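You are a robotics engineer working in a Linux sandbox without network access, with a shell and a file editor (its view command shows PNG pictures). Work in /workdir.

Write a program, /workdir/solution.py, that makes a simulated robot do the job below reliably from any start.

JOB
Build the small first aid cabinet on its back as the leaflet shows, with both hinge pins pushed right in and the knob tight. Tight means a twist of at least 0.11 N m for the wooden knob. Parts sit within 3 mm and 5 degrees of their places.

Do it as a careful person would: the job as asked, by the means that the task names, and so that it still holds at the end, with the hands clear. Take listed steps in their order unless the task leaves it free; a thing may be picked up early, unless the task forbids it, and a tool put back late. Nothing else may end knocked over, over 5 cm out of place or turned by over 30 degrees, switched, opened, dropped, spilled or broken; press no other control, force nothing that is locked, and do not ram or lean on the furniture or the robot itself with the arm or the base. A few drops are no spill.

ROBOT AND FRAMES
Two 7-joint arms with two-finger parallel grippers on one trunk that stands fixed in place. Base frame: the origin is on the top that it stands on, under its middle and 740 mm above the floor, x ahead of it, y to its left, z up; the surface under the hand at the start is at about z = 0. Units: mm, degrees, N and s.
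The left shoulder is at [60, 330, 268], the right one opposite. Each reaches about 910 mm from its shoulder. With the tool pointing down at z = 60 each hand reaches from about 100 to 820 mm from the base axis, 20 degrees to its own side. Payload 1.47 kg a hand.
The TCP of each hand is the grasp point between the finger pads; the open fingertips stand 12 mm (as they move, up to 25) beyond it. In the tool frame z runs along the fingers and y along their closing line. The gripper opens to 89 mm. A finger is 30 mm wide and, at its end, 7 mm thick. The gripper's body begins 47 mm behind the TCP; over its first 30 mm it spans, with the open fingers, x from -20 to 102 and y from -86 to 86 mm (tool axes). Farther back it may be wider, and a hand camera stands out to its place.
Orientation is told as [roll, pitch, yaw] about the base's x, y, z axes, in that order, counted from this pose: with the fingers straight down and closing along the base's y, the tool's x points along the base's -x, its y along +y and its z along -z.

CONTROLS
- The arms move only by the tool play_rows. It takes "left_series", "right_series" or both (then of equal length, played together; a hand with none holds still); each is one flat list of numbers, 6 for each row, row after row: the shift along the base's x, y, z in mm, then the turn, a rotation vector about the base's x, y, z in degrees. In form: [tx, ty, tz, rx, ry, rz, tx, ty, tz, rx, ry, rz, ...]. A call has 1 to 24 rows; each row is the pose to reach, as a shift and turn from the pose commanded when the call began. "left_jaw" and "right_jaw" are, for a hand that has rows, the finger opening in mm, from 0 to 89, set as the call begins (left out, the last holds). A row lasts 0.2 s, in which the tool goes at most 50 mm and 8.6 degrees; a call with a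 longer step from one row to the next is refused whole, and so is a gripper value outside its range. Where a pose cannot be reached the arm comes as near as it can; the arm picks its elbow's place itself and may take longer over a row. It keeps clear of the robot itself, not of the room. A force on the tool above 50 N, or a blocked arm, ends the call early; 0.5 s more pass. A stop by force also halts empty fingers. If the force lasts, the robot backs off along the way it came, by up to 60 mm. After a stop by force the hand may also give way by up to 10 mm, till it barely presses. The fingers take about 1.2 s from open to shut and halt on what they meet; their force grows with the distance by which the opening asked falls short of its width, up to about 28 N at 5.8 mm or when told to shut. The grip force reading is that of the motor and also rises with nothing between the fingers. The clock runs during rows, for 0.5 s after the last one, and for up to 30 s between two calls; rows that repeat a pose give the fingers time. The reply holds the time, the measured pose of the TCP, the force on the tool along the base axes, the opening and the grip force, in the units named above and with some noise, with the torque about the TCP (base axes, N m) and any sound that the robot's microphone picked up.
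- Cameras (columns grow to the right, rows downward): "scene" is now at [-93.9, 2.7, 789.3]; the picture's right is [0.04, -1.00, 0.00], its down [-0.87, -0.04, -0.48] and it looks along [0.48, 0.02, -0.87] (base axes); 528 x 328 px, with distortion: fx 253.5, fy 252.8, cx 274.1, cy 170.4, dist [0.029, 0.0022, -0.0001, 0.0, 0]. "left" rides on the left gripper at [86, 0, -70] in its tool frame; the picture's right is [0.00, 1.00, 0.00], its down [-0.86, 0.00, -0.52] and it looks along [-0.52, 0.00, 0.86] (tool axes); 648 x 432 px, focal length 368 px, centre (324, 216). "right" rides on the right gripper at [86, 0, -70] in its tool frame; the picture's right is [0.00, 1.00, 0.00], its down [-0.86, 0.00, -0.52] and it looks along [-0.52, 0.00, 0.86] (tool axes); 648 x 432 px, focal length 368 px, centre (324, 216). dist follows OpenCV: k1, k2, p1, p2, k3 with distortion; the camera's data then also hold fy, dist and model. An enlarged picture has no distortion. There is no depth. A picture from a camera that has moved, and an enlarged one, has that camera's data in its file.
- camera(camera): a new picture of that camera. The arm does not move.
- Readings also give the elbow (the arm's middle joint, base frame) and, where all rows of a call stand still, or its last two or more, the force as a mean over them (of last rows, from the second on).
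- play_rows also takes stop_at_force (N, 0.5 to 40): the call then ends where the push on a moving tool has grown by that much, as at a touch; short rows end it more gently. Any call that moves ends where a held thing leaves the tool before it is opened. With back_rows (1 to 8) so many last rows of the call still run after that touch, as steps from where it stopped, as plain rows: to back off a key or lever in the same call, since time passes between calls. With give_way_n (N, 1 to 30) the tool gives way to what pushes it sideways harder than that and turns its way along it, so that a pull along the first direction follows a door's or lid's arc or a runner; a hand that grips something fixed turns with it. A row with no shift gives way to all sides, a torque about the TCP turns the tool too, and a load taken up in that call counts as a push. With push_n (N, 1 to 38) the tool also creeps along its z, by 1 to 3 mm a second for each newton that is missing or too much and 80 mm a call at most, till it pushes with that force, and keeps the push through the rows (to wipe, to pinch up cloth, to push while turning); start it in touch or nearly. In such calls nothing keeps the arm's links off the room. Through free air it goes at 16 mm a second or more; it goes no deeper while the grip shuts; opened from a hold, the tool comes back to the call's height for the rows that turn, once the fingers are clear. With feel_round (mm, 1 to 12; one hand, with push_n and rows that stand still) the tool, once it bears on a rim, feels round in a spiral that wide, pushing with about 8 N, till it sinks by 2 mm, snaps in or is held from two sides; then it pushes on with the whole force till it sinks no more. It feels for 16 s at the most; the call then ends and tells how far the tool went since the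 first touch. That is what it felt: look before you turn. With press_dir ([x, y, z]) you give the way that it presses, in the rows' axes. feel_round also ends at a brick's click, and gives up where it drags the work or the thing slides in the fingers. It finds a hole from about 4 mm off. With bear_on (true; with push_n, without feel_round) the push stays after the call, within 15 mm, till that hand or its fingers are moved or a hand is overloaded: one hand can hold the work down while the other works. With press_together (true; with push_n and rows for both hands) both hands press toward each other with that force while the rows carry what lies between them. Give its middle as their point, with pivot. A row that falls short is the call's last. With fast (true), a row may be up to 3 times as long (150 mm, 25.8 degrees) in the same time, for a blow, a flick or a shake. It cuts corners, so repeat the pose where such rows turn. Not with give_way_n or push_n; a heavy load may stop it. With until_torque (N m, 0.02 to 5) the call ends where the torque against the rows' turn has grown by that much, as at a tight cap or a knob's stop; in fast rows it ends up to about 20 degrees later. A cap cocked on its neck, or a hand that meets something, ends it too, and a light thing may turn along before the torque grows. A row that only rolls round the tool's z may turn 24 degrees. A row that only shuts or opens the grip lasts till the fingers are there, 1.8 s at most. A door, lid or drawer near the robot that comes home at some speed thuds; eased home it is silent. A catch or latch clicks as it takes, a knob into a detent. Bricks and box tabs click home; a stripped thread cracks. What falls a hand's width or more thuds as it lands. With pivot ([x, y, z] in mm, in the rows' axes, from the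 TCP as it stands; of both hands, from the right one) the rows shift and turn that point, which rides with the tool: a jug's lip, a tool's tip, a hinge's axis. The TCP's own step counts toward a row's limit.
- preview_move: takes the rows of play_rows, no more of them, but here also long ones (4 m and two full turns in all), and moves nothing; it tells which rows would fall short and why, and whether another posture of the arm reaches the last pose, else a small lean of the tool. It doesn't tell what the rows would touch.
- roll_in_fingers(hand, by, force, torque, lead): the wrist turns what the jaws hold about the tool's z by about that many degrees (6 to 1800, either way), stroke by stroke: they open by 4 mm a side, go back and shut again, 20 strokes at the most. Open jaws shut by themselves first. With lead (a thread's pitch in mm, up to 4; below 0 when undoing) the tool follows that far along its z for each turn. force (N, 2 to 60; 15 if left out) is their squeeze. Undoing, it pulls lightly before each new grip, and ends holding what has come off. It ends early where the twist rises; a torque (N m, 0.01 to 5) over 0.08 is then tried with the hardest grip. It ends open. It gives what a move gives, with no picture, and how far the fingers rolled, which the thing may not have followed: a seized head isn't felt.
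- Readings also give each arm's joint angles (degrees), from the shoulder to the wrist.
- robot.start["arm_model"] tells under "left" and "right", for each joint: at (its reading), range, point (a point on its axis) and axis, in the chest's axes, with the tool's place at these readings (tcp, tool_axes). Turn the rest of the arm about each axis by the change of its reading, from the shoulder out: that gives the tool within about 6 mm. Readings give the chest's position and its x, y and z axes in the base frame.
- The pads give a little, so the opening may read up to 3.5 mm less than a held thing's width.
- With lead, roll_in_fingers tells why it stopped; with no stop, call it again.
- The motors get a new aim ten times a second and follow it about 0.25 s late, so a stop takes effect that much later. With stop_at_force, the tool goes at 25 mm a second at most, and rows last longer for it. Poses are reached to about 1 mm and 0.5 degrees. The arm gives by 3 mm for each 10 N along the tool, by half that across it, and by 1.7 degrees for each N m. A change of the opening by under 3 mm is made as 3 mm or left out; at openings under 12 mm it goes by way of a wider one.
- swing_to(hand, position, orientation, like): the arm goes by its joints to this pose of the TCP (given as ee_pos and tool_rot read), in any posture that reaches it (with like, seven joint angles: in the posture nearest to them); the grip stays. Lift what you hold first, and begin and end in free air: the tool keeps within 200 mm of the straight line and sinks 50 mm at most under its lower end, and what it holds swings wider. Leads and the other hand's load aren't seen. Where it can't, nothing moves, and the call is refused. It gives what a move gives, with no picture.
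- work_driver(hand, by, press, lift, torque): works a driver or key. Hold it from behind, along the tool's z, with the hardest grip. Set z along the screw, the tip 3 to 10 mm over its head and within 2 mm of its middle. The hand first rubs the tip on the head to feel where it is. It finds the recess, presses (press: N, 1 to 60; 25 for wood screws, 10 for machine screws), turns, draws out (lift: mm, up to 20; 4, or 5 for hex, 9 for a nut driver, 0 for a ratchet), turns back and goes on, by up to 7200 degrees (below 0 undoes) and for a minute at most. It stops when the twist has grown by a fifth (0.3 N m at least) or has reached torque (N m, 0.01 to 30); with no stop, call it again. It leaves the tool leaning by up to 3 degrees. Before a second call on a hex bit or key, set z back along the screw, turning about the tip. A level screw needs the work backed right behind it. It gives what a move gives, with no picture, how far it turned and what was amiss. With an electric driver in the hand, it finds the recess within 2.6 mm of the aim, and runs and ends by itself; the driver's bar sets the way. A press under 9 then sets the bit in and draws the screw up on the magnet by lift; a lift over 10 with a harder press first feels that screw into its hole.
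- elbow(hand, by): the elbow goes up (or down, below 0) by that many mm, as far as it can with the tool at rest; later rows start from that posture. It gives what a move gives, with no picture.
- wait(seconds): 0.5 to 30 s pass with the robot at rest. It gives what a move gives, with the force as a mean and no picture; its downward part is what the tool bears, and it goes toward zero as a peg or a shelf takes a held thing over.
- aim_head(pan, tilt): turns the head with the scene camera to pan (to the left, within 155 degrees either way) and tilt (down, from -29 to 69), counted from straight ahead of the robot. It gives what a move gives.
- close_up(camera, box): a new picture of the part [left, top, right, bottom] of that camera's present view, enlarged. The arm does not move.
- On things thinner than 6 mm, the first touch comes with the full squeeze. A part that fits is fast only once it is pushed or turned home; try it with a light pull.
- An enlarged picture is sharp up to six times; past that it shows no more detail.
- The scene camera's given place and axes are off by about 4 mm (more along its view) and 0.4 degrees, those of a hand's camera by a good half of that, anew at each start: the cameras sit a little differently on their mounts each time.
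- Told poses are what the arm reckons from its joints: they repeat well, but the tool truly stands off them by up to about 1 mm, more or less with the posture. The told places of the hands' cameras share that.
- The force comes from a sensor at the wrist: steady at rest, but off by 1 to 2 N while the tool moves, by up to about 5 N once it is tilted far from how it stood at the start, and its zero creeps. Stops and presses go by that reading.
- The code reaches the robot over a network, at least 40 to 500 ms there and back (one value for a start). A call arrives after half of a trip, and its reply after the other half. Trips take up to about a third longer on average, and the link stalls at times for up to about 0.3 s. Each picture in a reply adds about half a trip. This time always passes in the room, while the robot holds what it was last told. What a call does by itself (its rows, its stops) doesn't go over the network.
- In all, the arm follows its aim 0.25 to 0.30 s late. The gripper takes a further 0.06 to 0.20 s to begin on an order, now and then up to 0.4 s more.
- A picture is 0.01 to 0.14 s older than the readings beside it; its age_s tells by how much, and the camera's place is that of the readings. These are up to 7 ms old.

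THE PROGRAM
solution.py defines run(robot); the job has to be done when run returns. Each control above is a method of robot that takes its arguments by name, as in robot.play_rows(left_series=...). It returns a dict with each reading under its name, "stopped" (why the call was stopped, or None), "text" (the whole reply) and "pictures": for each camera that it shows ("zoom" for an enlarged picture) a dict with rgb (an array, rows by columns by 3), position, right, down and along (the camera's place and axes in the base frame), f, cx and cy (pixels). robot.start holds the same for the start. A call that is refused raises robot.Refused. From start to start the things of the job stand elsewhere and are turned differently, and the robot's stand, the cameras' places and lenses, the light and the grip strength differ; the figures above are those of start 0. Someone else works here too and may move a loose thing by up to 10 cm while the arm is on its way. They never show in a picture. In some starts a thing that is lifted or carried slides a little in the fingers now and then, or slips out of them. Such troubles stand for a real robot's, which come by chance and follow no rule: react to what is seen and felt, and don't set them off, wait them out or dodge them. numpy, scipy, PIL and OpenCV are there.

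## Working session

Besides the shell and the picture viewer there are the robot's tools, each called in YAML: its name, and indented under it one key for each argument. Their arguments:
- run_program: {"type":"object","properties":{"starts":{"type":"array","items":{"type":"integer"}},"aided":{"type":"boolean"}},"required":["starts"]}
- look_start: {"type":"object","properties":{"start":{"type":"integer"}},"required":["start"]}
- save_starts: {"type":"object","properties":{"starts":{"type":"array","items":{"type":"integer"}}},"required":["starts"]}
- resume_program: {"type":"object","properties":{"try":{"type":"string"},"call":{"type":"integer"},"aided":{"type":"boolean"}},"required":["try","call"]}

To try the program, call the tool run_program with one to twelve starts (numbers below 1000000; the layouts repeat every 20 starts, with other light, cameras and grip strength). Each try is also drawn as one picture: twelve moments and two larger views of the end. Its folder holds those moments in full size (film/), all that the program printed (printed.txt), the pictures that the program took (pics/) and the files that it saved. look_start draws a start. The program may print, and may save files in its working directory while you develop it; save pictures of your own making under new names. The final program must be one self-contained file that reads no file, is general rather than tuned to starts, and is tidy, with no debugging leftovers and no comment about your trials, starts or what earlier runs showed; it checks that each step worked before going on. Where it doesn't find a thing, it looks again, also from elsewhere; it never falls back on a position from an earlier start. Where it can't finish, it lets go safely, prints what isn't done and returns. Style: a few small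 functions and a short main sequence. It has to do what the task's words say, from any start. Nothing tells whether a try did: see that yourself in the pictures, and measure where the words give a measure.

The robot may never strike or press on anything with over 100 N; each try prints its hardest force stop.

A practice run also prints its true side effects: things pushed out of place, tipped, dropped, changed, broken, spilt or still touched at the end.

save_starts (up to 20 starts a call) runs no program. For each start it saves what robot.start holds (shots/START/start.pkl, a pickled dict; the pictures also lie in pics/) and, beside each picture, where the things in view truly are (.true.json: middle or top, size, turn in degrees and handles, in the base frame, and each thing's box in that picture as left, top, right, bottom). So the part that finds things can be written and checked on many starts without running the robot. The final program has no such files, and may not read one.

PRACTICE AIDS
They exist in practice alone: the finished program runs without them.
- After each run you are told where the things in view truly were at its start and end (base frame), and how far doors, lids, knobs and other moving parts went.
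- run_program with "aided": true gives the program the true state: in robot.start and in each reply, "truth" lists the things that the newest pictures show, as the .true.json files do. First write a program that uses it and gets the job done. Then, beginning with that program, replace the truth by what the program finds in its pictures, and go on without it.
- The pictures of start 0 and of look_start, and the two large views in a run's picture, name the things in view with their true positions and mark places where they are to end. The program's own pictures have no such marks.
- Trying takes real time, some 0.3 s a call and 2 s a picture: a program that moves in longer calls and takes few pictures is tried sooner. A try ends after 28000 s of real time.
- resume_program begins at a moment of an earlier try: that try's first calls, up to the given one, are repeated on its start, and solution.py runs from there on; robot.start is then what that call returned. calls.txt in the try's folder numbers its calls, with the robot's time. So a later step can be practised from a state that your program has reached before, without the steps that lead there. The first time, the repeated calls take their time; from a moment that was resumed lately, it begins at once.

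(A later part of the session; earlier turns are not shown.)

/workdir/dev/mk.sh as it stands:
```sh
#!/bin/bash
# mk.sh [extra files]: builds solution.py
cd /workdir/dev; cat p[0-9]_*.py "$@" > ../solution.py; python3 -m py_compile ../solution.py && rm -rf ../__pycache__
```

```bash
cd /workdir/dev; ./mk.sh devtools.py; wc -l ../solution.py; cat p4_job.py
```

```text
1317 ../solution.py


# ---------------------------------------------------------------- finding things

@dataclass
class Part:
    name: str
    shape: Shape
    area: tuple            # where the search begins, at the height of the waiting part's origin
    sure: float            # the likeness that counts as found
    width: float           # between the fingers
    grasp: tuple           # the grasp point's x and z from the origin, along the hand's axes
    depth: float           # how far it goes into its place
    gates: list            # the (x, y, z, yaw) from the back panel that its way leads through; it turns at the last
    alike: tuple = (0,)    # turns that leave it the same
    last: object = None    # where it was last held or missed, as long as it is not built in


LOOSE, TOPPLED, ANYHOW = (4, 4, 0.3, 0.1, 0.05, 2), (1, 4, 4, 8, 1, 0.1), (8, 8, 15, 3, 10, 5)
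FLOORS = 0, 12, 18, 78, 90
LOOKOUTS = [(0, 0, 90), (0, 0, 180), (0, -110, 90), (0, 110, 90), (0, 0, 260), (110, 0, 180), (-80, 0, 135),
            (80, -160, 135), (80, 160, 135), (0, -220, 180), (0, 220, 180)]


def lookouts(hand, point, away, skip=0, tilt=10):
    """Yields pictures of the surroundings of a point, from one side after the other."""
    hand.grip(89)
    for x, y, yaw in np.roll(LOOKOUTS, -skip, axis=0):
        view = hand.viewpoint(np.add(point, (x, y, 0)), away, yaw, tilt)
        with suppress(Blocked):
            if hand.reaches(89, view):
                hand.travel(view)
                yield hand.look()


def in_view(shape, T, pic):
    return pic.shows(apply(T, shape.seen_from(np.array([0, 0, 400.0]))[:, :3])).mean() > 0.8


def sightings(shape, height, pic, sure):
    """The level poses at a given height at which a picture shows the whole shape, the surest first."""
    fits = sorted((max((fit(shape, guess @ pose(yaw=turn), [pic], LOOSE) for turn in (0, 180)), key=lambda f: f[1])
                   for guess in search(shape, height, pic)), key=lambda f: -f[1])
    return [level(T) for T, like in fits if like > max(sure, 0.8 * fits[0][1]) and in_view(shape, T, pic)]


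def mistaken(part, T, pics):
    """Whether what passes for an end board is as low as a shelf in the stand."""
    return part.shape is END_BOARD and abs(fit(END_BOARD, T, pics, (4, 4, 10, 0.1, 0.05, 2))[0][2, 3] - 71) < 3.5


def find(hand, cabinet, part, count, skip):
    """The pose of a waiting part, if one is seen; of several the outermost, but of shelves the foremost."""
    found = []
    for pic in lookouts(hand, part.area, min(280 + np.ptp(part.shape.blocks[..., 0]), 420), skip):
        found += [T for T in sightings(part.shape, part.area[2], pic, part.sure)
                  if not cabinet.covers(T[:3, 3] * (1, 1, 0)) and not mistaken(part, T, [pic])
                  and all(distance(T, other[:3, 3]) > 10 for other in found)]
        if len(found) >= count:
            break
    return (min if part.shape is SHELF else max)(found[:count], key=cabinet.clearance, default=None)


def glimpses(part, pic, screens):
    """The likeliest poses, aslant or not and at any height, at which one picture shows a part."""
    lies = [np.eye(4), pose(yaw=180)]
    if part.shape is KNOB:
        lies[1:] = [pose(z=-14, yaw=yaw, pitch=80) @ pose(z=10) for yaw in range(0, 360, 30)]
    fits = [fit(part.shape, guess @ lie, [pic], ANYHOW, screens, 6) for floor in (0, 20, 45, 70, 90)
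            for guess in search(part.shape, floor - part.shape.blocks[:, 0, 2].min(), pic, count=4) for lie in lies]
    return [T for T, like in sorted(fits, key=lambda f: -f[1])[:20]
            if like > 0.7 * part.sure and in_view(part.shape, T, pic)]


def settled(T):
    """The nearest pose in which a part can rest: level, or like a toppled knob."""
    heading, tilt = np.degrees([np.arctan2(T[1, 2], T[0, 2]), np.arccos(min(T[2, 2], 1))])
    return level(T) if tilt < 35 else pose(*T[:3, 3], heading, 69 if tilt < 80 else 90)


def toppled(T):
    return T[2, 2] < 0.7


def pinpoint(shape, T, pics, screens):
    """The pose near T that suits several pictures, settled if that does nearly as well, and its runner-up likeness."""
    def second(U):
        return sorted(likeness(shape, U, pic, screens) for pic in pics)[-2]

    T, _ = fit(shape, T, pics, ANYHOW, screens, 10)
    rest = settled(T)
    spread = (4, 4, 4, 8, 0.05, 0.05) if toppled(rest) else (4, 4, 4, 0.05, 0.05, 2)
    rest = settled(fit(shape, rest, pics, spread, screens)[0])
    heights = np.subtract(FLOORS, shape.blocks[:, 0, 2].min())
    for height in heights:
        if abs(rest[2, 3] - height) < 2.5 and not toppled(rest):
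            rest[2, 3] = height
    T, like = max((T, second(T) * (shape is not KNOB)), (rest, second(rest) + 0.08), key=lambda f: f[1])
    return T if toppled(T) else pose(z=max(heights[0] - T[2, 3], 0)) @ T, like


def hunt(hand, cabinet, part, spot, skip):
    """The pose of a part that has strayed and may lie anyhow on anything near a spot, if two pictures agree on one."""
    screens, pics = cabinet.screens(), []
    for pic in lookouts(hand, (*spot[:2], 60), min(260 + np.ptp(part.shape.blocks[..., 0]), 420), skip, tilt=25):
        pics.append(pic)
        fits = [pinpoint(part.shape, T, pics, screens) for T in (glimpses(part, pic, screens) if pics[1:] else ())]
        fits = [(T, like) for T, like in fits if like > 0.85 * part.sure and distance(T, spot) < 300
                and not cabinet.includes(part.shape, T) and not mistaken(part, T, pics)]
        if fits:
            return max(fits, key=lambda f: f[1] - distance(f[0], spot) / 1000)[0]
    return None


class Cabinet:
    """What is built so far, and the pose of its back panel."""

    def __init__(self):
        self.parts, self.pose = [(PANEL, np.eye(4))], pose(350, 0, 12, -90)

    def covers(self, points, margin=4):
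        """Whether any of the points is in or under something that is built."""
        low, high = joined(self.parts).blocks.swapaxes(0, 1)
        p = apply(inv(self.pose), points).reshape(-1, 1, 3)
        return np.any(np.all(p < high + margin, -1) & np.all((p > low - margin)[..., :2], -1))

    def clearance(self, T):
        """How far a pose is from the back panel, seen from above."""
        return np.linalg.norm(np.maximum(abs(inv(self.pose) @ T)[:2, 3] - PANEL.blocks[0, 1, :2], 0))

    def screens(self):
        return [(self.pose, joined(self.parts).blocks)]

    def includes(self, shape, T):
        """Whether what passes for a shape at a pose is a piece of the cabinet."""
        low, high = joined(self.parts).blocks.swapaxes(0, 1)
        p = apply(inv(self.pose) @ T, shape.blocks[0].mean(0))
        return np.any(np.all((low - 2 < p) & (p < high + 2), -1))

    def locate(self, hand):
        top = max(place[2, 3] for _, place in self.parts)
        shape = joined([(shape, pose(z=-top) @ place) for shape, place in self.parts])
        for pic in lookouts(hand, self.pose[:3, 3] + (0, 0, top), 420):
            poses = sightings(shape, self.pose[2, 3] + top, pic, 0.5)
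            if poses:
                turn = 180 * (abs(wrap(yaw_of(poses[0]) - yaw_of(self.pose))) > 90)
                self.pose = poses[0] @ pose(z=-top, yaw=turn)
                return
        raise Trouble("the cabinet is not to be seen")

    def refit(self, hand, pic, spread=(3, 3, 0.2, 0.05, 0.05, 1)):
        """Brings the pose up to date from a close picture; tells whether that shows the cabinet."""
        load = [(hand.now() @ hand.held, hand.part.shape.blocks)] if hand.part else []
        T, _ = fit(joined(self.parts), self.pose, [pic], spread, load)
        shows = likeness(joined(self.parts), T, pic, load, np.max) > 0.25
        if shows:
            self.pose = pose(*T[:2, 3], self.pose[2, 3], yaw_of(T))
        return shows


def calibrate(hand, cabinet):
    """Learns how the camera sits on the hand from pictures of the bare back panel."""
    cabinet.locate(hand)
    pics = []
    for x, y, away, yaw, tilt in [(-60, 0, 340, 45, 5), (70, 30, 300, 45, 25), (0, 60, 280, 130, 15),
                                  (-70, 0, 300, 180, 25), (70, -20, 330, 180, 10), (0, -50, 300, 240, 20)]:
        hand.move(hand.viewpoint(apply(cabinet.pose, (x * hand.side, y, 0)), away, yaw, tilt))
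        pics.append(hand.look())
    error, T = fit_mount(PANEL, cabinet.pose, pics)
    if min(likeness(PANEL, T, pic) for pic in pics) < 0.6:
        raise Trouble("the pictures of the back panel disagree")
    hand.mount, cabinet.pose = hand.mount @ error, level(T)
    hand.grip(0)
    hand.move(hand.viewpoint(cabinet.pose[:3, 3], 200, 180))
    across, light = hand.light_across_fingers([-18])
    hand.mount = pose(y=-np.clip(across[~light[0]][[0, -1]].mean(), -3, 3)) @ hand.mount


# ---------------------------------------------------------------- taking and carrying things

LAST_LOOK = pose(-20, 0, 65)


def hand_points():
    """Points on the outside of a hand that is ready to grip a rail."""
    heights = np.r_[-25:35:4, 35:43, 60]
    widths = np.interp(heights, [-25, -18, 12, 16, 35, 42, 60], [18, 25, 25, 30, 46, 63, 56])
    flanks = [(x, s * y, z) for x in (-18, 0, 18) for s in (-1, 1) for y, z in zip(widths, heights)]
    return flanks + list(itertools.product(range(-102, 0, 10), range(-40, 41, 10), [45]))


def grasp_at(part, turn, pitch=0, roll=0):
    """The hand's pose from the part's. It leans about the fingertips, which on a rail must keep off the table."""
    rise = np.sin(np.radians(np.abs([pitch, roll]))) @ (15, 11) * (part.shape is RAIL)
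    return pose(part.grasp[0], 0, part.grasp[1] - 25 + rise, 0, pitch, roll) @ pose(z=25, yaw=turn)


def way(leaflet, cabinet, part, T, goal):
    """The corners of a low way: up from T, through the part's gates, round, and on to above the goal."""
    gates, corners = [leaflet.before(cabinet.pose @ pose(*gate)) for gate in part.gates], [T]
    if cabinet.covers(np.linspace(T[:3, 3], gates[0][:3, 3]) * (1, 1, 0)):
        del gates[:-1]
    for gate in gates:
        corners.append(gate @ pose(yaw=180 * (abs(wrap(yaw_of(gate) - yaw_of(corners[-1]))) > 90)))
    corners[0] = pose(*T[:2, 3], max(gates[0][2, 3], T[2, 3] + 10), yaw_of(T))
    goal = cabinet.pose @ goal
    return corners + [pose(*spot[:2, 3], gates[-1][2, 3], yaw_of(goal)) for spot in (gates[-1], goal)]


def straddle(hand, cabinet, part, T, grasp):
    """Lowers the open fingers round a part after a last look; gives the pose at which that showed it."""
    hand.grip(part.width + 10)
    hand.travel(T @ grasp @ LAST_LOOK)
    T, like = fit(part.shape, T, [hand.look()], TOPPLED if toppled(T) else LOOSE, cabinet.screens())
    if like < 0.35:
        raise Trouble(f"the {part.name} is not where it was seen")
    hand.move(T @ grasp @ pose(z=55))
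    hand.push(-55 * (T @ grasp)[:3, 2], 6)
    if hand.gap(T @ grasp) > 2.5:
        raise Blocked(f"the fingers met something beside the {part.name}")
    return T


def take(hand, cabinet, part, T, grasp):
    T = straddle(hand, cabinet, part, T, grasp)
    if abs(hand.grip(0, T @ grasp) - part.width) > 2:
        hand.grip(part.width + 10)
        part.last = T
        raise Trouble(f"the fingers missed the {part.name}")
    held = inv(hand.now()) @ T
    hand.held = pose(held[0, 3], 0, held[2, 3], 180 * round(yaw_of(held) / 180), -np.degrees(np.arcsin(held[2, 0])))
    hand.part = part


def slide_of_board(hand):
    """How far a board has slid down in the fingers: the lower it hangs, the narrower it looks between them."""
    heights = np.arange(-14, 12, 2)
    across, light = hand.light_across_fingers(heights)
    between = np.maximum.accumulate(~light, 1) & np.maximum.accumulate(~light[:, ::-1], 1)[:, ::-1]
    spans = np.ptp(across) * np.mean(light & between, 1) / (70 - heights)
    return min(hand.part.width / max(np.percentile(spans, 75), 0.01) - 70 + hand.held[2, 3], 40)


def carry(hand, corners):
    """Takes the load slowly through the corners, and higher if it is seen to have slid or meets something."""
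    lift = 0
    for corner in corners:
        hand.raise_elbow()
        for _ in range(14):
            goal = pose(z=lift) @ corner @ inv(hand.held)
            if hand.gap(goal) < 2:
                break
            path = hand.line(hand.now(), goal, 6, 6)[:22]
            met = hand.play(path + path[-1:], stop_at_force=15 if corner is corners[0] else 4)
            slid = slide_of_board(hand) - lift if hand.held[2, 3] > 5 else 0
            if met or slid > 5:
                hand.push((0, 0, max(slid, 4)), 15)
                lift += max(slid, 4)
        else:
            raise Trouble(f"the {hand.part.name} does not get through")


def feasible(hand, cabinet, part, path):
    """Whether a hand has room to grip a part at the first pose of a path, and gets along it."""
    opening = part.width + 10
    return (not cabinet.covers(apply(path[0], hand_points())) and hand.room([path[0] @ LAST_LOOK], opening) > ROOM
            and hand.reaches(opening, *path))


def manners(hands, cabinet, part, T, place, aside):
    """Yields the (hand, part's pose, grasp, turned place) by which a part can be brought:
    the nearer hand, upright and with the least twist first."""
    hands = sorted(hands, key=lambda hand: distance(T, hand.shoulder))
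    rolls = (0, 8, -8) if part.shape is RAIL else (0,)
    lies = [pose(*T[:3, 3], yaw) for yaw in (90, 50, 15)] if part.shape is KNOB else [T]
    for roll, (hand, other), pitch, lie in itertools.product(rolls, (hands, hands[::-1]), (0, 10, -10, 16, -16), lies):
        other.park()
        ways = [(grasp_at(part, turn, pitch, roll), P, way(hand.leaflet, cabinet, part, lie, P @ aside))
                for turn in (0, 180) for P in (place @ pose(yaw=same) for same in part.alike)]
        for grasp, P, corners in sorted(ways, key=lambda w: max(abs(hand.twist(U @ w[0])) for U in w[2])):
            if feasible(hand, cabinet, part, [U @ grasp for U in [lie, *corners]]):
                yield hand, lie, grasp, P


def fetch(hands, cabinet, part, T, place, aside=np.eye(4)):
    """Brings a part to above and aside of its place. Gives the hand, and the place turned as the part is held."""
    for hand, lie, grasp, P in itertools.islice(manners(hands, cabinet, part, T, place, aside), 8):
        with suppress(Blocked):
            take(hand, cabinet, part, lie, grasp)
        if hand.part:
            hand.way = way(hand.leaflet, cabinet, part, hand.now() @ hand.held, P @ aside)
            carry(hand, hand.way)
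            return hand, P
    if part.shape is RAIL:
        rake(hands, cabinet, part, T)
    raise Trouble(f"no hand can bring the {part.name} from where it lies")


def rake(hands, cabinet, part, T):
    """Slides a rail away from the cabinet or the robot, with a hand that leans too far sideways to carry it."""
    for angle, stroke, (hand, other) in itertools.product((13, 17, 21, 25, 28), (35, 15), (hands, hands[::-1])):
        other.park()
        for side, turn in itertools.product((1, -1), (0, 180)):
            grasp, shift = grasp_at(part, turn, roll=side * angle), -side * stroke * level(T)[:3, 1]
            end = pose(*shift) @ T @ grasp
            if feasible(hand, cabinet, part, [T @ grasp, end, pose(z=160) @ end]):
                with suppress(Blocked):
                    take(hand, cabinet, part, T, grasp)
                    hand.push(shift, 8)
                    return hand.let_go()


def put_back(hand):
    """Sets what the hand holds down, if it can where it came from."""
    with suppress(Trouble):
        if hand.part:
            load, back = hand.now() @ hand.held, hand.way[::-1]
            back = back[np.argmin([distance(load, U[:3, 3]) for U in back]):]
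            carry(hand, [pose(z=max((back[0] - load)[2, 3], 0)) @ load, *back])
    if hand.part:
        hand.push((0, 0, 20 - hand.now()[2, 3]), 5)
        hand.let_go()


# ---------------------------------------------------------------- putting things in

def line_up(hand, cabinet):
    """Brings the cabinet's pose up to date with a look past the load, from a little behind."""
    hand.grip(0)
    hand.move(hand.now() @ pose(-22, 0, 8), stride=8)
    if not cabinet.refit(hand, hand.look()):
        raise Trouble("the cabinet is not where it was seen")


def touch_down(hand, rest, force=2):
    """Lowers the load till it rests at a pose; that tells how low it hangs, even if it has slid in the fingers."""
    hand.shift_load(pose(z=max(hand.offset(rest)[2], 12)) @ rest, stride=8)
    if not hand.push((0, 0, -hand.offset(rest)[2] - 6), force, stride=1.8):
        raise Trouble(f"the {hand.part.name} meets nothing")
    hand.held = pose(z=-hand.offset(rest)[2]) @ hand.held


def probe(hand, mouth, tries=35):
    """Pecks at the likeliest spots round a pose till the load sinks; each miss makes its surroundings less likely."""
    spots = np.mgrid[-3.4:3.5:0.2, -2:2.1:0.2, -0.8:0.81:0.2].reshape(3, -1).T
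    odds = np.exp(-0.5 * np.sum((spots / (1.0, 0.6, 0.25)) ** 2, axis=1))
    for _ in range(tries):
        x, y, yaw = spots[odds.argmax()]
        hand.peck(mouth @ pose(x, y, 2.5, yaw) @ inv(hand.held), (0, 0, -7.5), 2)
        now = hand.offset(mouth)
        if now[2] < -3.5:
            return True
        odds *= 1 - 0.85 * np.exp(-0.5 * np.sum(((spots - now[[0, 1, 5]]) / (0.5, 0.4, 0.3)) ** 2, axis=1))
    return False


def insert(hand, cabinet, place):
    """Lets the load straight down into its place, and presses it home."""
    part = hand.part
    for _ in range(2):
        view = inv(cabinet.pose) @ hand.now()
        line_up(hand, cabinet)
        target = cabinet.pose @ place
        touch_down(hand, target @ pose(0, 4, part.depth))
        if probe(hand, target @ pose(z=part.depth)):
            hand.push((0, 0, -hand.offset(target)[2] - 4), 8)
            if -1.7 < hand.offset(target)[2] < 2:
                return
        hand.push((0, 0, part.depth + 10 - hand.offset(target)[2]), 15)
        hand.move(cabinet.pose @ view, stride=8)
    raise Trouble(f"the {part.name} does not go in")


def check(hand, cabinet, part, place):
    """Looks from one side, if need be also from the other, whether the part sits in its place."""
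    hand.grip(60)
    over, screens = pose(z=20) @ hand.now(), cabinet.screens()
    for side in np.array([60, -60]) * np.sign(apply(inv(over), cabinet.pose[:3, 3])[1]):
        hand.move(over @ pose(y=side))
        pic = hand.look()
        cabinet.parts.append((part.shape, place))
        cabinet.refit(hand, pic)
        T, _ = fit(part.shape, cabinet.pose @ place, [pic], (1.5, 1.5, 1, 0.05, 0.3, 0.5), screens, reach=2)
        if likeness(part.shape, T, pic, screens, np.max) > 0.5:
            return
        cabinet.parts.pop()
    raise Trouble(f"the {part.name} is not in its place")


def fit_board(hands, cabinet, part, place, T):
    beside = pose(y=30 * (len(cabinet.parts) < 3))  # a side would hide its own mortises
    hand, place = fetch(hands, cabinet, part, T, place, beside)
    insert(hand, cabinet, place)
    hand.let_go()
    return hand, place


def fit_door(hands, cabinet, part, place, T):
    """With the door ajar and aslant, one knuckle feels for the side's; then the other comes down and the door shuts."""
    def hinged(x, lift, ajar=14, slant=0):
        knuckle = pose(121.5, -97, 72)
        return cabinet.pose @ knuckle @ pose(x, roll=ajar) @ pose(z=lift, pitch=slant) @ inv(knuckle) @ place

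    hand, _ = fetch(hands, cabinet, part, T, place, pose(y=18))
    touch_down(hand, cabinet.pose @ place @ pose(y=18), force=5)
    hand.push((0, 0, 15), 15)
    hand.shift_load(hinged(-3.5, 20, slant=3), stride=8)
    if hand.push(-15 * hinged(0, 0)[:3, 2], 3, stride=2.2) or not hand.push(9 * cabinet.pose[:3, 0], 2, stride=1.2):
        raise Trouble("the door's knuckle does not find the side's")
    x = apply(inv(cabinet.pose) @ hand.now() @ hand.held, (121.5, -97, -6))[0] - 121.5
    rows = [*(hinged(x + 0.4, 5, slant=slant) for slant in (2.5, 2, 1.5, 1, 0.5, 0, 0)),
            *(hinged(x - 0.5, lift) for lift in (4, 3, 2, 1)),
            *(hinged(x - 0.5, 1, ajar) for ajar in range(12, -1, -2))]
    hand.play([U @ inv(hand.held) for U in rows], stop_at_force=8)
    hand.push((0, 0, -4), 4, stride=1.2)
    if hand.offset(cabinet.pose @ place)[2] > 2:
        raise Trouble("the door does not lie flat")
    hand.let_go()
    return hand, place


def feed(hand, cabinet, place, until):
    """Pushes a pin in short strokes as long as it gets on, watching the cabinet; gives how far it still stands out."""
    before, out = np.inf, hand.offset(cabinet.pose @ place)[0]
    while until < out < before - 1.5:
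        hand.push(-5 * (cabinet.pose @ place)[:3, 0], 3.5, stride=1.8)
        cabinet.refit(hand, hand.look(), (5, 0.02, 0.2, 0.02, 0.02, 0.01))
        before, out = out, hand.offset(cabinet.pose @ place)[0]
    return out


def start_pin(hand, cabinet, place):
    """Feeds the held pin into both knuckles; gives how far it then stands out."""
    view = inv(cabinet.pose) @ hand.now() @ hand.held
    for y, z in (0, 0.5), (0, 2.5), (0, -1.5), (1.5, 0.5), (-1.5, 0.5), (0, 4.5):
        line_up(hand, cabinet)
        axis = (cabinet.pose @ place)[:3, 0]
        hand.shift_load(pose(*58 * axis) @ cabinet.pose @ view, stride=8)
        hand.peck(cabinet.pose @ place @ pose(45, y, z) @ inv(hand.held), -2 * axis, 5)
        out = feed(hand, cabinet, place, 5)
        if out < 16:
            hand.let_go()
            return out
        hand.push(axis * (48 - out), 15)
        hand.push((0, 0, view[2, 3] - place[2, 3]), 15)
        hand.shift_load(cabinet.pose @ view, stride=8)
    raise Trouble("the pin does not go in")


def fit_pin(hands, cabinet, part, place, T):
    """Starts a pin, unless it is in the knuckles already, and pushes it home with the shut fingertips."""
    hand, (out, *off_axis) = hands[0], apply(inv(cabinet.pose @ place), T[:3, 3])
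    if np.hypot(*off_axis) > 5:
        hand, _ = fetch(hands, cabinet, part, T, place, pose(-10))
        out = start_pin(hand, cabinet, place)
    touch = min((pose(30, 0, 20, turn) for turn in (0, 180)), key=lambda U: abs(hand.twist(cabinet.pose @ place @ U)))
    hand.held = inv(touch)
    hand.shift_load(cabinet.pose @ place @ pose(out + 5, 0, 50))
    hand.grip(0)
    if hand.push((0, 0, -50), 5) or feed(hand, cabinet, place, -2) > 3.5:
        raise Trouble("the pin does not go right in")
    hand.push(5 * (cabinet.pose @ place)[:3, 0], 15)
    hand.let_go()
    return hand, place


def stand_up(hand, cabinet, part, T):
    """Takes a toppled knob by its cap and sets it on its foot, with the hand leaning far over."""
    grasp = pose(z=-9, pitch=-62) @ pose(z=19, yaw=180)
    upright = pose(*apply(T, (0, 0, -9)) + (0, 0, 14.5), hand.outward(T))
    hand.way = [pose(z=40) @ T, pose(z=25) @ upright]
    if feasible(hand, cabinet, part, [U @ grasp for U in [T, *hand.way, upright]]):
        take(hand, cabinet, part, T, grasp)
        carry(hand, hand.way)
        touch_down(hand, upright)
        hand.let_go()


def fit_knob(hands, cabinet, part, place, T):
    """Sets the knob on the door's stud, unless it is there already, and turns it till it is tight."""
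    hand = hands[0]
    if toppled(T):
        stand_up(hand, cabinet, part, T)
        raise Trouble("the knob lies on its side")
    if distance(T, (cabinet.pose @ place)[:3, 3]) > 5:
        hand, place = fetch(hands, cabinet, part, T, place)
        insert(hand, cabinet, pose(z=6) @ place)
        T = hand.now() @ hand.held
        if hand.held[2, 2] < 0.995:  # a leaning hand cannot turn it
            hand.let_go()
    if not hand.part:
        take(hand, cabinet, part, pose(*T[:3, 3]), grasp_at(part, 180))
    hand.part, start = None, hand.now()
    for _ in range(5):
        hand.reading = hand.robot.roll_in_fingers(hand=hand.name, by=1800, force=15, torque=0.16, lead=1.0)
        if hand.reading["stopped"]:
            break
        hand.move(pose(z=(hand.now() - start)[2, 3]) @ start)
    if "twist" not in str(hand.reading["stopped"]) or hand.offset(cabinet.pose @ place)[2] > 4:
        raise Trouble("the knob does not come tight")
    hand.let_go()
    return hand, place


def measure_door(hand, cabinet):
    """The door's pose; the cabinet's is taken from a corner of the back panel in the same picture."""
    for pic in lookouts(hand, apply(cabinet.pose, (220, -110, 0)), 365, tilt=-8):
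        panel, panel_like = fit(PANEL_CORNER, cabinet.pose, [pic], LOOSE, reach=5)
        door, door_like = fit(DOOR, cabinet.pose @ DOOR_PLACE, [pic], LOOSE, reach=5)
        if min(panel_like, door_like) > 0.35:
            cabinet.pose = pose(*panel[:2, 3], cabinet.pose[2, 3], yaw_of(panel))
            return pose(*door[:2, 3], (cabinet.pose @ DOOR_PLACE)[2, 3], yaw_of(door))
    raise Trouble("the door is not to be seen")


def straighten_door(hand, cabinet, slack):
    """The door has play, before and after it is pinned; if it is off its place, this slides it back by the cross."""
    door = measure_door(hand, cabinet)
    place, halfway = cabinet.pose @ DOOR_PLACE, pose(y=35)
    if distance(door @ halfway, (place @ halfway)[:3, 3]) > slack:
        straddle(hand, cabinet, DOOR_PART, door, grasp_at(DOOR_PART, -90))
        hand.grip(0)
        hand.play([place @ inv(door) @ hand.now()] * 3, stop_at_force=8)
        hand.let_go()
        raise Trouble("the door sits askew")


# ---------------------------------------------------------------- the job

STAND, DOOR_PLACE = (330, 290), pose(z=78)
PLAIN_PART = Part("plain side", PLAIN_SIDE, (*STAND, 79), 0.88, 12, (0, -20), 11, [(0, -83, 104, 90)])
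HINGE_PART = Part("hinge side", HINGE_SIDE, (*STAND, 79), 0.88, 12, (0, -20), 11,
                  [(-190, -83, 104, 90), (0, -83, 104, 90)])
END_PART = Part("end board", END_BOARD, (*STAND, 79), 0.8, 12, (0, -18), 66, [(-165, 0, 144, 90)], (0, 180))
SHELF_PART = Part("shelf", SHELF, (*STAND, 71), 0.8, 12, (0, -16), 66,
                  [(-175, 0, 86, 90), (-175, 0, 136, 90), (-126, 0, 136, 90)])
DIVIDER_PART = Part("divider", DIVIDER, (320, -470, 55), 0.68, 9, (0, -10), 58,
                    [(175, 72, 88, 90), (175, 72, 128, 90), (0, 72, 128, 90)], (0, 180))
RAIL_PART = Part("rail", RAIL, (190, -20, 12), 0.8, 12, (0, 14.5), 12, [(0, -125, 92, 0), (0, 0, 92, 0)], (0, 180))
DOOR_PART = Part("door", DOOR, (360, -280, 30), 0.75, 66, (0, 19), 12, [(0, 18, 104, 90)])
PIN_PART = Part("hinge pin", PIN, (240, -450, 13), 0.68, 12, (18, 20), 39,
                [(240, 0, 30, 0), (240, 0, 106, 0), (110, -70, 106, 0)])
KNOB_PART = Part("knob", KNOB, (480, -420, 30), 0.78, 30, (0, 9), 6, [(270, 70, 42, 0), (270, 70, 136, 0)], (0, 180))

# In the leaflet's order: the hand that looks for the part, how it goes in, the part, and its place.
STEPS = [("left", fit_board, PLAIN_PART, pose(0, SIDE_Y, 66, 180)),
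         ("left", fit_board, HINGE_PART, pose(0, -SIDE_Y, 66)),
         *(("left", fit_board, END_PART, pose(x, 0, 66, 90)) for x in END_X[::-1]),
         *(("left", fit_board, SHELF_PART, pose(x, 0, 58, 90 * np.sign(x))) for x in SHELF_X),
         ("right", fit_board, DIVIDER_PART, pose(0, 0, 50)),
         *(("right", fit_board, RAIL_PART, pose(x, 0, 66, 90)) for x in RAIL_X),
         ("right", fit_door, DOOR_PART, DOOR_PLACE),
         ("right", fit_pin, PIN_PART, pose(140, -97, 72)),
         ("right", fit_pin, PIN_PART, pose(-140, -97, 72, 180)),
         ("right", fit_knob, KNOB_PART, pose(0, 70.5, 108, 90))]


def persist(hands, action, attempts=10):
    """Tries an action again, with empty hands, as long as it meets trouble."""
    for attempt in range(attempts):
        try:
            for hand in hands:
                put_back(hand)
                hand.park()
            return action(attempt)
        except (Trouble, hands[0].robot.Refused) as trouble:
            last = trouble
    raise Trouble(last)


def look_for(hand, cabinet, part, count, attempt):
    """Looks for a part where it was last held, where it waits, and round the cabinet; now and then in another order."""
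    searches = [(find, count), (hunt, part.area), (hunt, cabinet.pose[:3, 3])]
    if part.last is not None:
        searches.insert(0, (hunt, part.last[:3, 3]))
    if attempt % 3 == 2:
        searches.append(searches.pop(0))
    for look, clue in searches:
        T = look(hand, cabinet, part, clue, attempt // 2)
        if T is not None:
            return T
    raise Trouble(f"no {part.name} is to be seen")


def add(hands, cabinet, step, count, attempt):
    _, put_in, part, place = step
    if attempt:
        cabinet.locate(hands[0])
    hand, place = put_in(hands, cabinet, part, place, look_for(hands[0], cabinet, part, count, attempt))
    check(hand, cabinet, part, place)
    part.last = None


def run(robot):
    leaflet, cabinet, to_do = Leaflet(), Cabinet(), list(STEPS)
    left, right = Hand(robot, "left", leaflet), Hand(robot, "right", leaflet)
    pairs = {"left": (left, right), "right": (right, left)}
    try:
        persist((right, left), lambda attempt: leaflet.locate(robot, pan=(0, 12, -12)[attempt % 3]))
        for hands in ((right, left), (left, right)):
            persist(hands, lambda attempt: calibrate(hands[0], cabinet))
        while to_do:
            hands, count = pairs[to_do[0][0]], sum(step[2] is to_do[0][2] for step in to_do)
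            persist(hands, lambda attempt: add(hands, cabinet, to_do[0], count, attempt))
            if to_do.pop(0)[1] in (fit_door, fit_knob):
                persist(hands, lambda attempt: straighten_door(right, cabinet, 1.6 + 0.15 * attempt))
    except Trouble as trouble:
        print(f"Stopped: {trouble}. Not done: {', '.join(step[2].name for step in to_do) or 'squaring the door'}.")
    try:
        persist((right, left), lambda attempt: right.park())
    except Trouble as trouble:
        print(f"The hands are not put aside: {trouble}.")
```

run_program:
  starts: [86,95,89,98,83,91]
  aided: true

```text
start 86: the program ran to its end; ended at 1926 s after 897 calls; force stops 0; side effects: none; picture: runs/057_start86/film.png
truly, at the start (base frame, mm): cabinet back panel middle [399.0, 51.0, 6.0], turned -81.0 degrees; hinge side middle [398.0, 303.0, 47.0], turned -180.0 degrees; plain side middle [398.0, 252.0, 41.0], turned -180.0 degrees; end board middle [397.0, 472.0, 46.0], turned -90.0 degrees; grooved shelf middle [397.0, 384.0, 42.0], turned -90.0 degrees; end board middle [397.0, 428.0, 46.0], turned -90.0 degrees; grooved shelf middle [397.0, 340.0, 42.0], turned -90.0 degrees; divider middle [355.0, -398.0, 30.0], turned 13.0 degrees; guard rail middle [177.0, 169.0, 6.0], turned 11.0 degrees; guard rail middle [186.0, -141.0, 6.0], turned -4.0 degrees; guard rail middle [222.0, -31.0, 6.0], turned 1.0 degrees; glazed cabinet door middle [374.0, -243.0, 30.0], turned -178.0 degrees; hinge pin middle [218.0, -429.0, 13.0], turned -77.0 degrees; hinge pin middle [262.0, -419.0, 13.0], turned -77.0 degrees; wooden knob middle [486.0, -386.0, 15.0], turned -99.0 degrees; leaflet middle [629.0, 20.0, 133.0], turned -90.0 degrees
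truly, at the end (base frame, mm): cabinet back panel middle [398.0, 52.0, 6.0], turned -81.0 degrees; hinge side middle [310.0, 38.0, 46.0], turned -81.0 degrees; plain side middle [481.0, 66.0, 40.0], turned 99.0 degrees; end board middle [418.0, -72.0, 45.0], turned -81.0 degrees; grooved shelf middle [405.0, 11.0, 41.0], turned 99.0 degrees; end board middle [379.0, 177.0, 45.0], turned -81.0 degrees; grooved shelf middle [392.0, 94.0, 41.0], turned -81.0 degrees; divider middle [398.0, 52.0, 37.0], turned 99.0 degrees; guard rail middle [396.0, 68.0, 72.0], turned 99.0 degrees; guard rail middle [383.0, 151.0, 72.0], turned -81.0 degrees; guard rail middle [409.0, -14.0, 72.0], turned -81.0 degrees; glazed cabinet door middle [391.0, 50.0, 90.0], turned -81.0 degrees; wooden knob middle [468.0, 62.0, 105.0], turned -173.0 degrees; red knob middle [305.0, 565.0, 16.0], turned -90.0 degrees; pin block middle [301.0, -410.0, 8.0], turned -77.0 degrees; short glazing bead middle [415.0, 560.0, 9.0], turned -90.0 degrees
929 TROUBLE the rail slipped out of the fingers
1234 DOOR [0.3 0.8] 0.4 truth [1.  0.8] like [0.97, 0.98]
1573 TROUBLE the knob meets nothing
solution.py:681: UserWarning: Gimbal lock detected. Setting third angle to zero since it is not possible to uniquely determine all angles.
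  fits = [pinpoint(part.shape, T, pics, screens) for T in (glimpses(part, pic, screens) if pics[1:] else ())]
1922 DOOR [ 0.6 -0.3] -0.4 truth [ 0.8 -0.2] like [0.98, 0.99]
end 1925.6 150 pics

start 95: the program ran to its end; ended at 1703 s after 917 calls; force stops 0; side effects: none; picture: runs/057_start95/film.png
truly, at the start (base frame, mm): cabinet back panel middle [381.0, 24.0, 6.0], turned -92.0 degrees; hinge side middle [299.0, 302.0, 47.0], turned -166.0 degrees; plain side middle [311.0, 253.0, 41.0], turned -166.0 degrees; end board middle [259.0, 467.0, 46.0], turned -76.0 degrees; grooved shelf middle [280.0, 381.0, 42.0], turned -76.0 degrees; end board middle [270.0, 424.0, 46.0], turned -76.0 degrees; grooved shelf middle [290.0, 339.0, 42.0], turned -76.0 degrees; divider middle [318.0, -431.0, 30.0], turned -7.0 degrees; guard rail middle [178.0, 103.0, 6.0], turned 17.0 degrees; guard rail middle [150.0, -81.0, 6.0], turned -9.0 degrees; guard rail middle [242.0, 36.0, 6.0], turned 9.0 degrees; glazed cabinet door middle [360.0, -238.0, 30.0], turned 180.0 degrees; hinge pin middle [224.0, -419.0, 13.0], turned -97.0 degrees; wooden knob middle [538.0, -359.0, 15.0], turned -100.0 degrees; door rest middle [360.0, -245.0, 9.0], turned 0.0 degrees; board stand middle [285.0, 360.0, 15.0], turned -76.0 degrees
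truly, at the end (base frame, mm): cabinet back panel middle [381.0, 25.0, 6.0], turned -92.0 degrees; hinge side middle [291.0, 27.0, 46.0], turned -92.0 degrees; plain side middle [464.0, 22.0, 40.0], turned 88.0 degrees; end board middle [377.0, -101.0, 45.0], turned -92.0 degrees; grooved shelf middle [379.0, -17.0, 41.0], turned 88.0 degrees; end board middle [386.0, 151.0, 45.0], turned -92.0 degrees; grooved shelf middle [383.0, 67.0, 41.0], turned -92.0 degrees; divider middle [381.0, 25.0, 37.0], turned 88.0 degrees; guard rail middle [381.0, 41.0, 72.0], turned 88.0 degrees; guard rail middle [385.0, 125.0, 72.0], turned -92.0 degrees; guard rail middle [378.0, -43.0, 72.0], turned 88.0 degrees; glazed cabinet door middle [374.0, 24.0, 90.0], turned -92.0 degrees; wooden knob middle [452.0, 21.0, 105.0], turned 176.0 degrees; red knob middle [305.0, 565.0, 16.0], turned -90.0 degrees; pin block middle [263.0, -424.0, 8.0], turned -98.0 degrees; short glazing bead middle [415.0, 560.0, 9.0], turned -90.0 degrees
294 TROUBLE the end board slipped out of the fingers
835 TROUBLE the rail slipped out of the fingers
893 TROUBLE the rail slipped out of the fingers
1031 TROUBLE no hand can bring the rail from where it lies
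1233 DOOR [ 0.4 -0.9] 0.4 truth [0.3 0. ] like [0.98, 0.99]
1700 DOOR [ 0.8 -0.2] 0.2 truth [1.3 0. ] like [0.9, 0.96]
end 1702.9 157 pics

start 89: the program ran to its end; ended at 1799 s after 857 calls; force stops 0; side effects: none; picture: runs/057_start89/film.png
truly, at the start (base frame, mm): cabinet back panel middle [367.0, 45.0, 6.0], turned -88.0 degrees; hinge side middle [339.0, 307.0, 47.0], turned 168.0 degrees; plain side middle [328.0, 257.0, 41.0], turned 168.0 degrees; end board middle [373.0, 472.0, 46.0], turned -102.0 degrees; grooved shelf middle [355.0, 386.0, 42.0], turned -102.0 degrees; end board middle [364.0, 429.0, 46.0], turned -102.0 degrees; grooved shelf middle [346.0, 343.0, 42.0], turned -102.0 degrees; divider middle [367.0, -418.0, 30.0], turned -13.0 degrees; guard rail middle [141.0, 31.0, 6.0], turned 10.0 degrees; guard rail middle [193.0, -109.0, 6.0], turned 2.0 degrees; guard rail middle [239.0, 28.0, 6.0], turned 4.0 degrees; glazed cabinet door middle [360.0, -238.0, 30.0], turned 180.0 degrees; hinge pin middle [231.0, -387.0, 13.0], turned -103.0 degrees; hinge pin middle [274.0, -397.0, 13.0], turned -103.0 degrees; wooden knob middle [496.0, -375.0, 15.0], turned -109.0 degrees; leaflet middle [633.0, 37.0, 133.0], turned -90.0 degrees
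truly, at the end (base frame, mm): cabinet back panel middle [366.0, 48.0, 6.0], turned -89.0 degrees; hinge side middle [276.0, 45.0, 46.0], turned -89.0 degrees; plain side middle [450.0, 50.0, 40.0], turned 91.0 degrees; end board middle [370.0, -78.0, 45.0], turned -89.0 degrees; grooved shelf middle [367.0, 6.0, 41.0], turned 91.0 degrees; end board middle [364.0, 174.0, 45.0], turned -89.0 degrees; grooved shelf middle [365.0, 90.0, 41.0], turned -88.0 degrees; divider middle [366.0, 48.0, 37.0], turned 91.0 degrees; guard rail middle [364.0, 147.0, 72.0], turned 92.0 degrees; guard rail middle [366.0, 64.0, 72.0], turned -88.0 degrees; guard rail middle [369.0, -21.0, 72.0], turned 92.0 degrees; glazed cabinet door middle [359.0, 47.0, 90.0], turned -88.0 degrees; wooden knob middle [437.0, 49.0, 105.0], turned 163.0 degrees; red knob middle [305.0, 565.0, 16.0], turned -90.0 degrees; pin block middle [314.0, -406.0, 8.0], turned -103.0 degrees; short glazing bead middle [415.0, 560.0, 9.0], turned -90.0 degrees
1056 TROUBLE no hand can bring the rail from where it lies
1269 DOOR [1.  1.4] 0.3 truth [0.9 2. ] like [0.98, 0.97]
1795 DOOR [ 0.5 -0.6] 0.3 truth [ 0.8 -0. ] like [0.98, 0.99]
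end 1799.1 144 pics

start 98: the program ran to its end; ended at 1954 s after 903 calls; force stops 0; side effects: none; picture: runs/057_start98/film.png
truly, at the start (base frame, mm): cabinet back panel middle [379.0, 20.0, 6.0], turned -94.0 degrees; hinge side middle [379.0, 281.0, 47.0], turned 163.0 degrees; plain side middle [364.0, 233.0, 41.0], turned 163.0 degrees; end board middle [430.0, 443.0, 46.0], turned -107.0 degrees; grooved shelf middle [404.0, 359.0, 42.0], turned -107.0 degrees; end board middle [417.0, 401.0, 46.0], turned -107.0 degrees; grooved shelf middle [391.0, 317.0, 42.0], turned -107.0 degrees; divider middle [321.0, -445.0, 30.0], turned -20.0 degrees; guard rail middle [162.0, 142.0, 6.0], turned 19.0 degrees; guard rail middle [170.0, -32.0, 6.0], turned 21.0 degrees; guard rail middle [245.0, 36.0, 6.0], turned 0.0 degrees; glazed cabinet door middle [360.0, -238.0, 30.0], turned 180.0 degrees; hinge pin middle [190.0, -396.0, 13.0], turned -110.0 degrees; hinge pin middle [232.0, -412.0, 13.0], turned -110.0 degrees; wooden knob middle [503.0, -406.0, 15.0], turned -52.0 degrees; board stand middle [397.0, 338.0, 15.0], turned -107.0 degrees
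truly, at the end (base frame, mm): cabinet back panel middle [379.0, 21.0, 6.0], turned -95.0 degrees; hinge side middle [289.0, 29.0, 46.0], turned -95.0 degrees; plain side middle [462.0, 15.0, 40.0], turned 85.0 degrees; end board middle [369.0, -104.0, 45.0], turned -95.0 degrees; grooved shelf middle [375.0, -21.0, 41.0], turned 85.0 degrees; end board middle [389.0, 147.0, 45.0], turned -95.0 degrees; grooved shelf middle [383.0, 63.0, 41.0], turned -95.0 degrees; divider middle [379.0, 22.0, 37.0], turned 85.0 degrees; guard rail middle [387.0, 121.0, 72.0], turned 85.0 degrees; guard rail middle [380.0, 38.0, 72.0], turned -94.0 degrees; guard rail middle [373.0, -46.0, 72.0], turned 85.0 degrees; glazed cabinet door middle [372.0, 22.0, 90.0], turned -94.0 degrees; wooden knob middle [449.0, 16.0, 105.0], turned -146.0 degrees; red knob middle [305.0, 565.0, 16.0], turned -90.0 degrees; pin block middle [270.0, -426.0, 8.0], turned -110.0 degrees; short glazing bead middle [415.0, 560.0, 9.0], turned -90.0 degrees
1127 TROUBLE no hand can bring the rail from where it lies
1352 DOOR [1.5 1.4] -0.1 truth [1.4 2.1] like [0.98, 0.99]
1374 TROUBLE the door sits askew
1395 DOOR [-0.7  0.3] -0.2 truth [-0.5  0.9] like [0.98, 0.99]
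1949 DOOR [0.3 0.3] 0.5 truth [-0.4 -0.1] like [0.98, 0.99]
end 1953.6 149 pics

start 83: the program ran to its end; ended at 1807 s after 843 calls; force stops 0; side effects: none; picture: runs/057_start83/film.png
truly, at the start (base frame, mm): cabinet back panel middle [373.0, 38.0, 6.0], turned -94.0 degrees; hinge side middle [284.0, 301.0, 47.0], turned 169.0 degrees; plain side middle [275.0, 251.0, 41.0], turned 169.0 degrees; end board middle [315.0, 468.0, 46.0], turned -101.0 degrees; grooved shelf middle [299.0, 381.0, 42.0], turned -101.0 degrees; end board middle [307.0, 424.0, 46.0], turned -101.0 degrees; grooved shelf middle [291.0, 338.0, 42.0], turned -101.0 degrees; divider middle [361.0, -428.0, 30.0], turned 5.0 degrees; guard rail middle [144.0, 46.0, 6.0], turned 16.0 degrees; guard rail middle [200.0, -75.0, 6.0], turned 0.0 degrees; guard rail middle [239.0, -36.0, 6.0], turned 3.0 degrees; glazed cabinet door middle [367.0, -247.0, 30.0], turned -176.0 degrees; wooden knob middle [505.0, -426.0, 15.0], turned -114.0 degrees; door rest middle [368.0, -254.0, 9.0], turned 4.0 degrees; board stand middle [295.0, 360.0, 15.0], turned -101.0 degrees; leaflet middle [626.0, 76.0, 133.0], turned -91.0 degrees
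truly, at the end (base frame, mm): cabinet back panel middle [373.0, 40.0, 6.0], turned -94.0 degrees; hinge side middle [283.0, 47.0, 46.0], turned -94.0 degrees; plain side middle [456.0, 34.0, 40.0], turned 86.0 degrees; end board middle [363.0, -86.0, 45.0], turned -94.0 degrees; grooved shelf middle [369.0, -2.0, 41.0], turned 86.0 degrees; end board middle [382.0, 166.0, 45.0], turned -94.0 degrees; grooved shelf middle [376.0, 82.0, 41.0], turned -94.0 degrees; divider middle [372.0, 41.0, 37.0], turned 86.0 degrees; guard rail middle [381.0, 139.0, 72.0], turned 86.0 degrees; guard rail middle [375.0, 56.0, 72.0], turned -94.0 degrees; guard rail middle [368.0, -27.0, 72.0], turned -94.0 degrees; glazed cabinet door middle [367.0, 41.0, 90.0], turned -94.0 degrees; hinge pin middle [267.0, -81.0, 84.0], turned -96.0 degrees; wooden knob middle [444.0, 35.0, 105.0], turned 157.0 degrees; red knob middle [305.0, 565.0, 16.0], turned -90.0 degrees; pin block middle [306.0, -433.0, 8.0], turned -85.0 degrees
1041 TROUBLE no hand can bring the rail from where it lies
1252 DOOR [ 1.2 -0.5] 0.1 truth [1.5 0.1] like [0.92, 0.99]
1761 DOOR [ 1.1 -1.3] 0.1 truth [ 1.6 -0.9] like [0.67, 0.99]
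1782 TROUBLE the door sits askew
1803 DOOR [-0.4  0.2] 0.2 truth [-0.5  0.9] like [0.82, 0.99]
end 1807.2 148 pics

start 91: the program ran to its end; ended at 1615 s after 877 calls; force stops 0; side effects: none; picture: runs/057_start91/film.png
truly, at the start (base frame, mm): cabinet back panel middle [386.0, -49.0, 6.0], turned -95.0 degrees; hinge side middle [337.0, 201.0, 47.0], turned -167.0 degrees; plain side middle [348.0, 152.0, 41.0], turned -167.0 degrees; end board middle [300.0, 367.0, 46.0], turned -77.0 degrees; grooved shelf middle [319.0, 281.0, 42.0], turned -77.0 degrees; end board middle [310.0, 324.0, 46.0], turned -77.0 degrees; grooved shelf middle [329.0, 238.0, 42.0], turned -77.0 degrees; divider middle [241.0, -483.0, 30.0], turned 12.0 degrees; guard rail middle [191.0, 9.0, 6.0], turned 19.0 degrees; guard rail middle [162.0, -207.0, 6.0], turned -18.0 degrees; guard rail middle [250.0, -52.0, 6.0], turned 1.0 degrees; glazed cabinet door middle [366.0, -327.0, 30.0], turned 178.0 degrees; wooden knob middle [365.0, -497.0, 15.0], turned -84.0 degrees; door rest middle [366.0, -334.0, 9.0], turned -2.0 degrees; leaflet middle [629.0, -80.0, 133.0], turned -90.0 degrees; board stand middle [324.0, 259.0, 15.0], turned -77.0 degrees
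truly, at the end (base frame, mm): cabinet back panel middle [386.0, -47.0, 6.0], turned -95.0 degrees; hinge side middle [296.0, -40.0, 46.0], turned -95.0 degrees; plain side middle [469.0, -53.0, 40.0], turned 85.0 degrees; end board middle [375.0, -172.0, 45.0], turned -95.0 degrees; grooved shelf middle [382.0, -89.0, 41.0], turned 85.0 degrees; end board middle [396.0, 79.0, 45.0], turned -95.0 degrees; grooved shelf middle [389.0, -5.0, 41.0], turned -95.0 degrees; divider middle [385.0, -47.0, 37.0], turned 85.0 degrees; guard rail middle [387.0, -31.0, 72.0], turned 86.0 degrees; guard rail middle [394.0, 53.0, 72.0], turned -94.0 degrees; guard rail middle [380.0, -114.0, 72.0], turned -95.0 degrees; glazed cabinet door middle [379.0, -46.0, 90.0], turned -95.0 degrees; wooden knob middle [456.0, -53.0, 105.0], turned 11.0 degrees; red knob middle [305.0, 465.0, 16.0], turned -90.0 degrees; long glazing bead middle [380.0, 550.0, 9.0], turned 0.0 degrees; first aid sign middle [230.0, 540.0, 6.0], turned 180.0 degrees
901 TROUBLE no hand can bring the rail from where it lies
1090 DOOR [ 1.4 -0.1] 0.1 truth [1.6 0.1] like [0.98, 0.99]
1581 DOOR [ 1.4 -1. ] -0.2 truth [ 1.7 -0.9] like [0.77, 0.99]
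1598 TROUBLE the door sits askew
1612 DOOR [-0.3 -0. ] 0.0 truth [-0.4 -0.1] like [0.98, 0.99]
end 1615.4 149 pics
```

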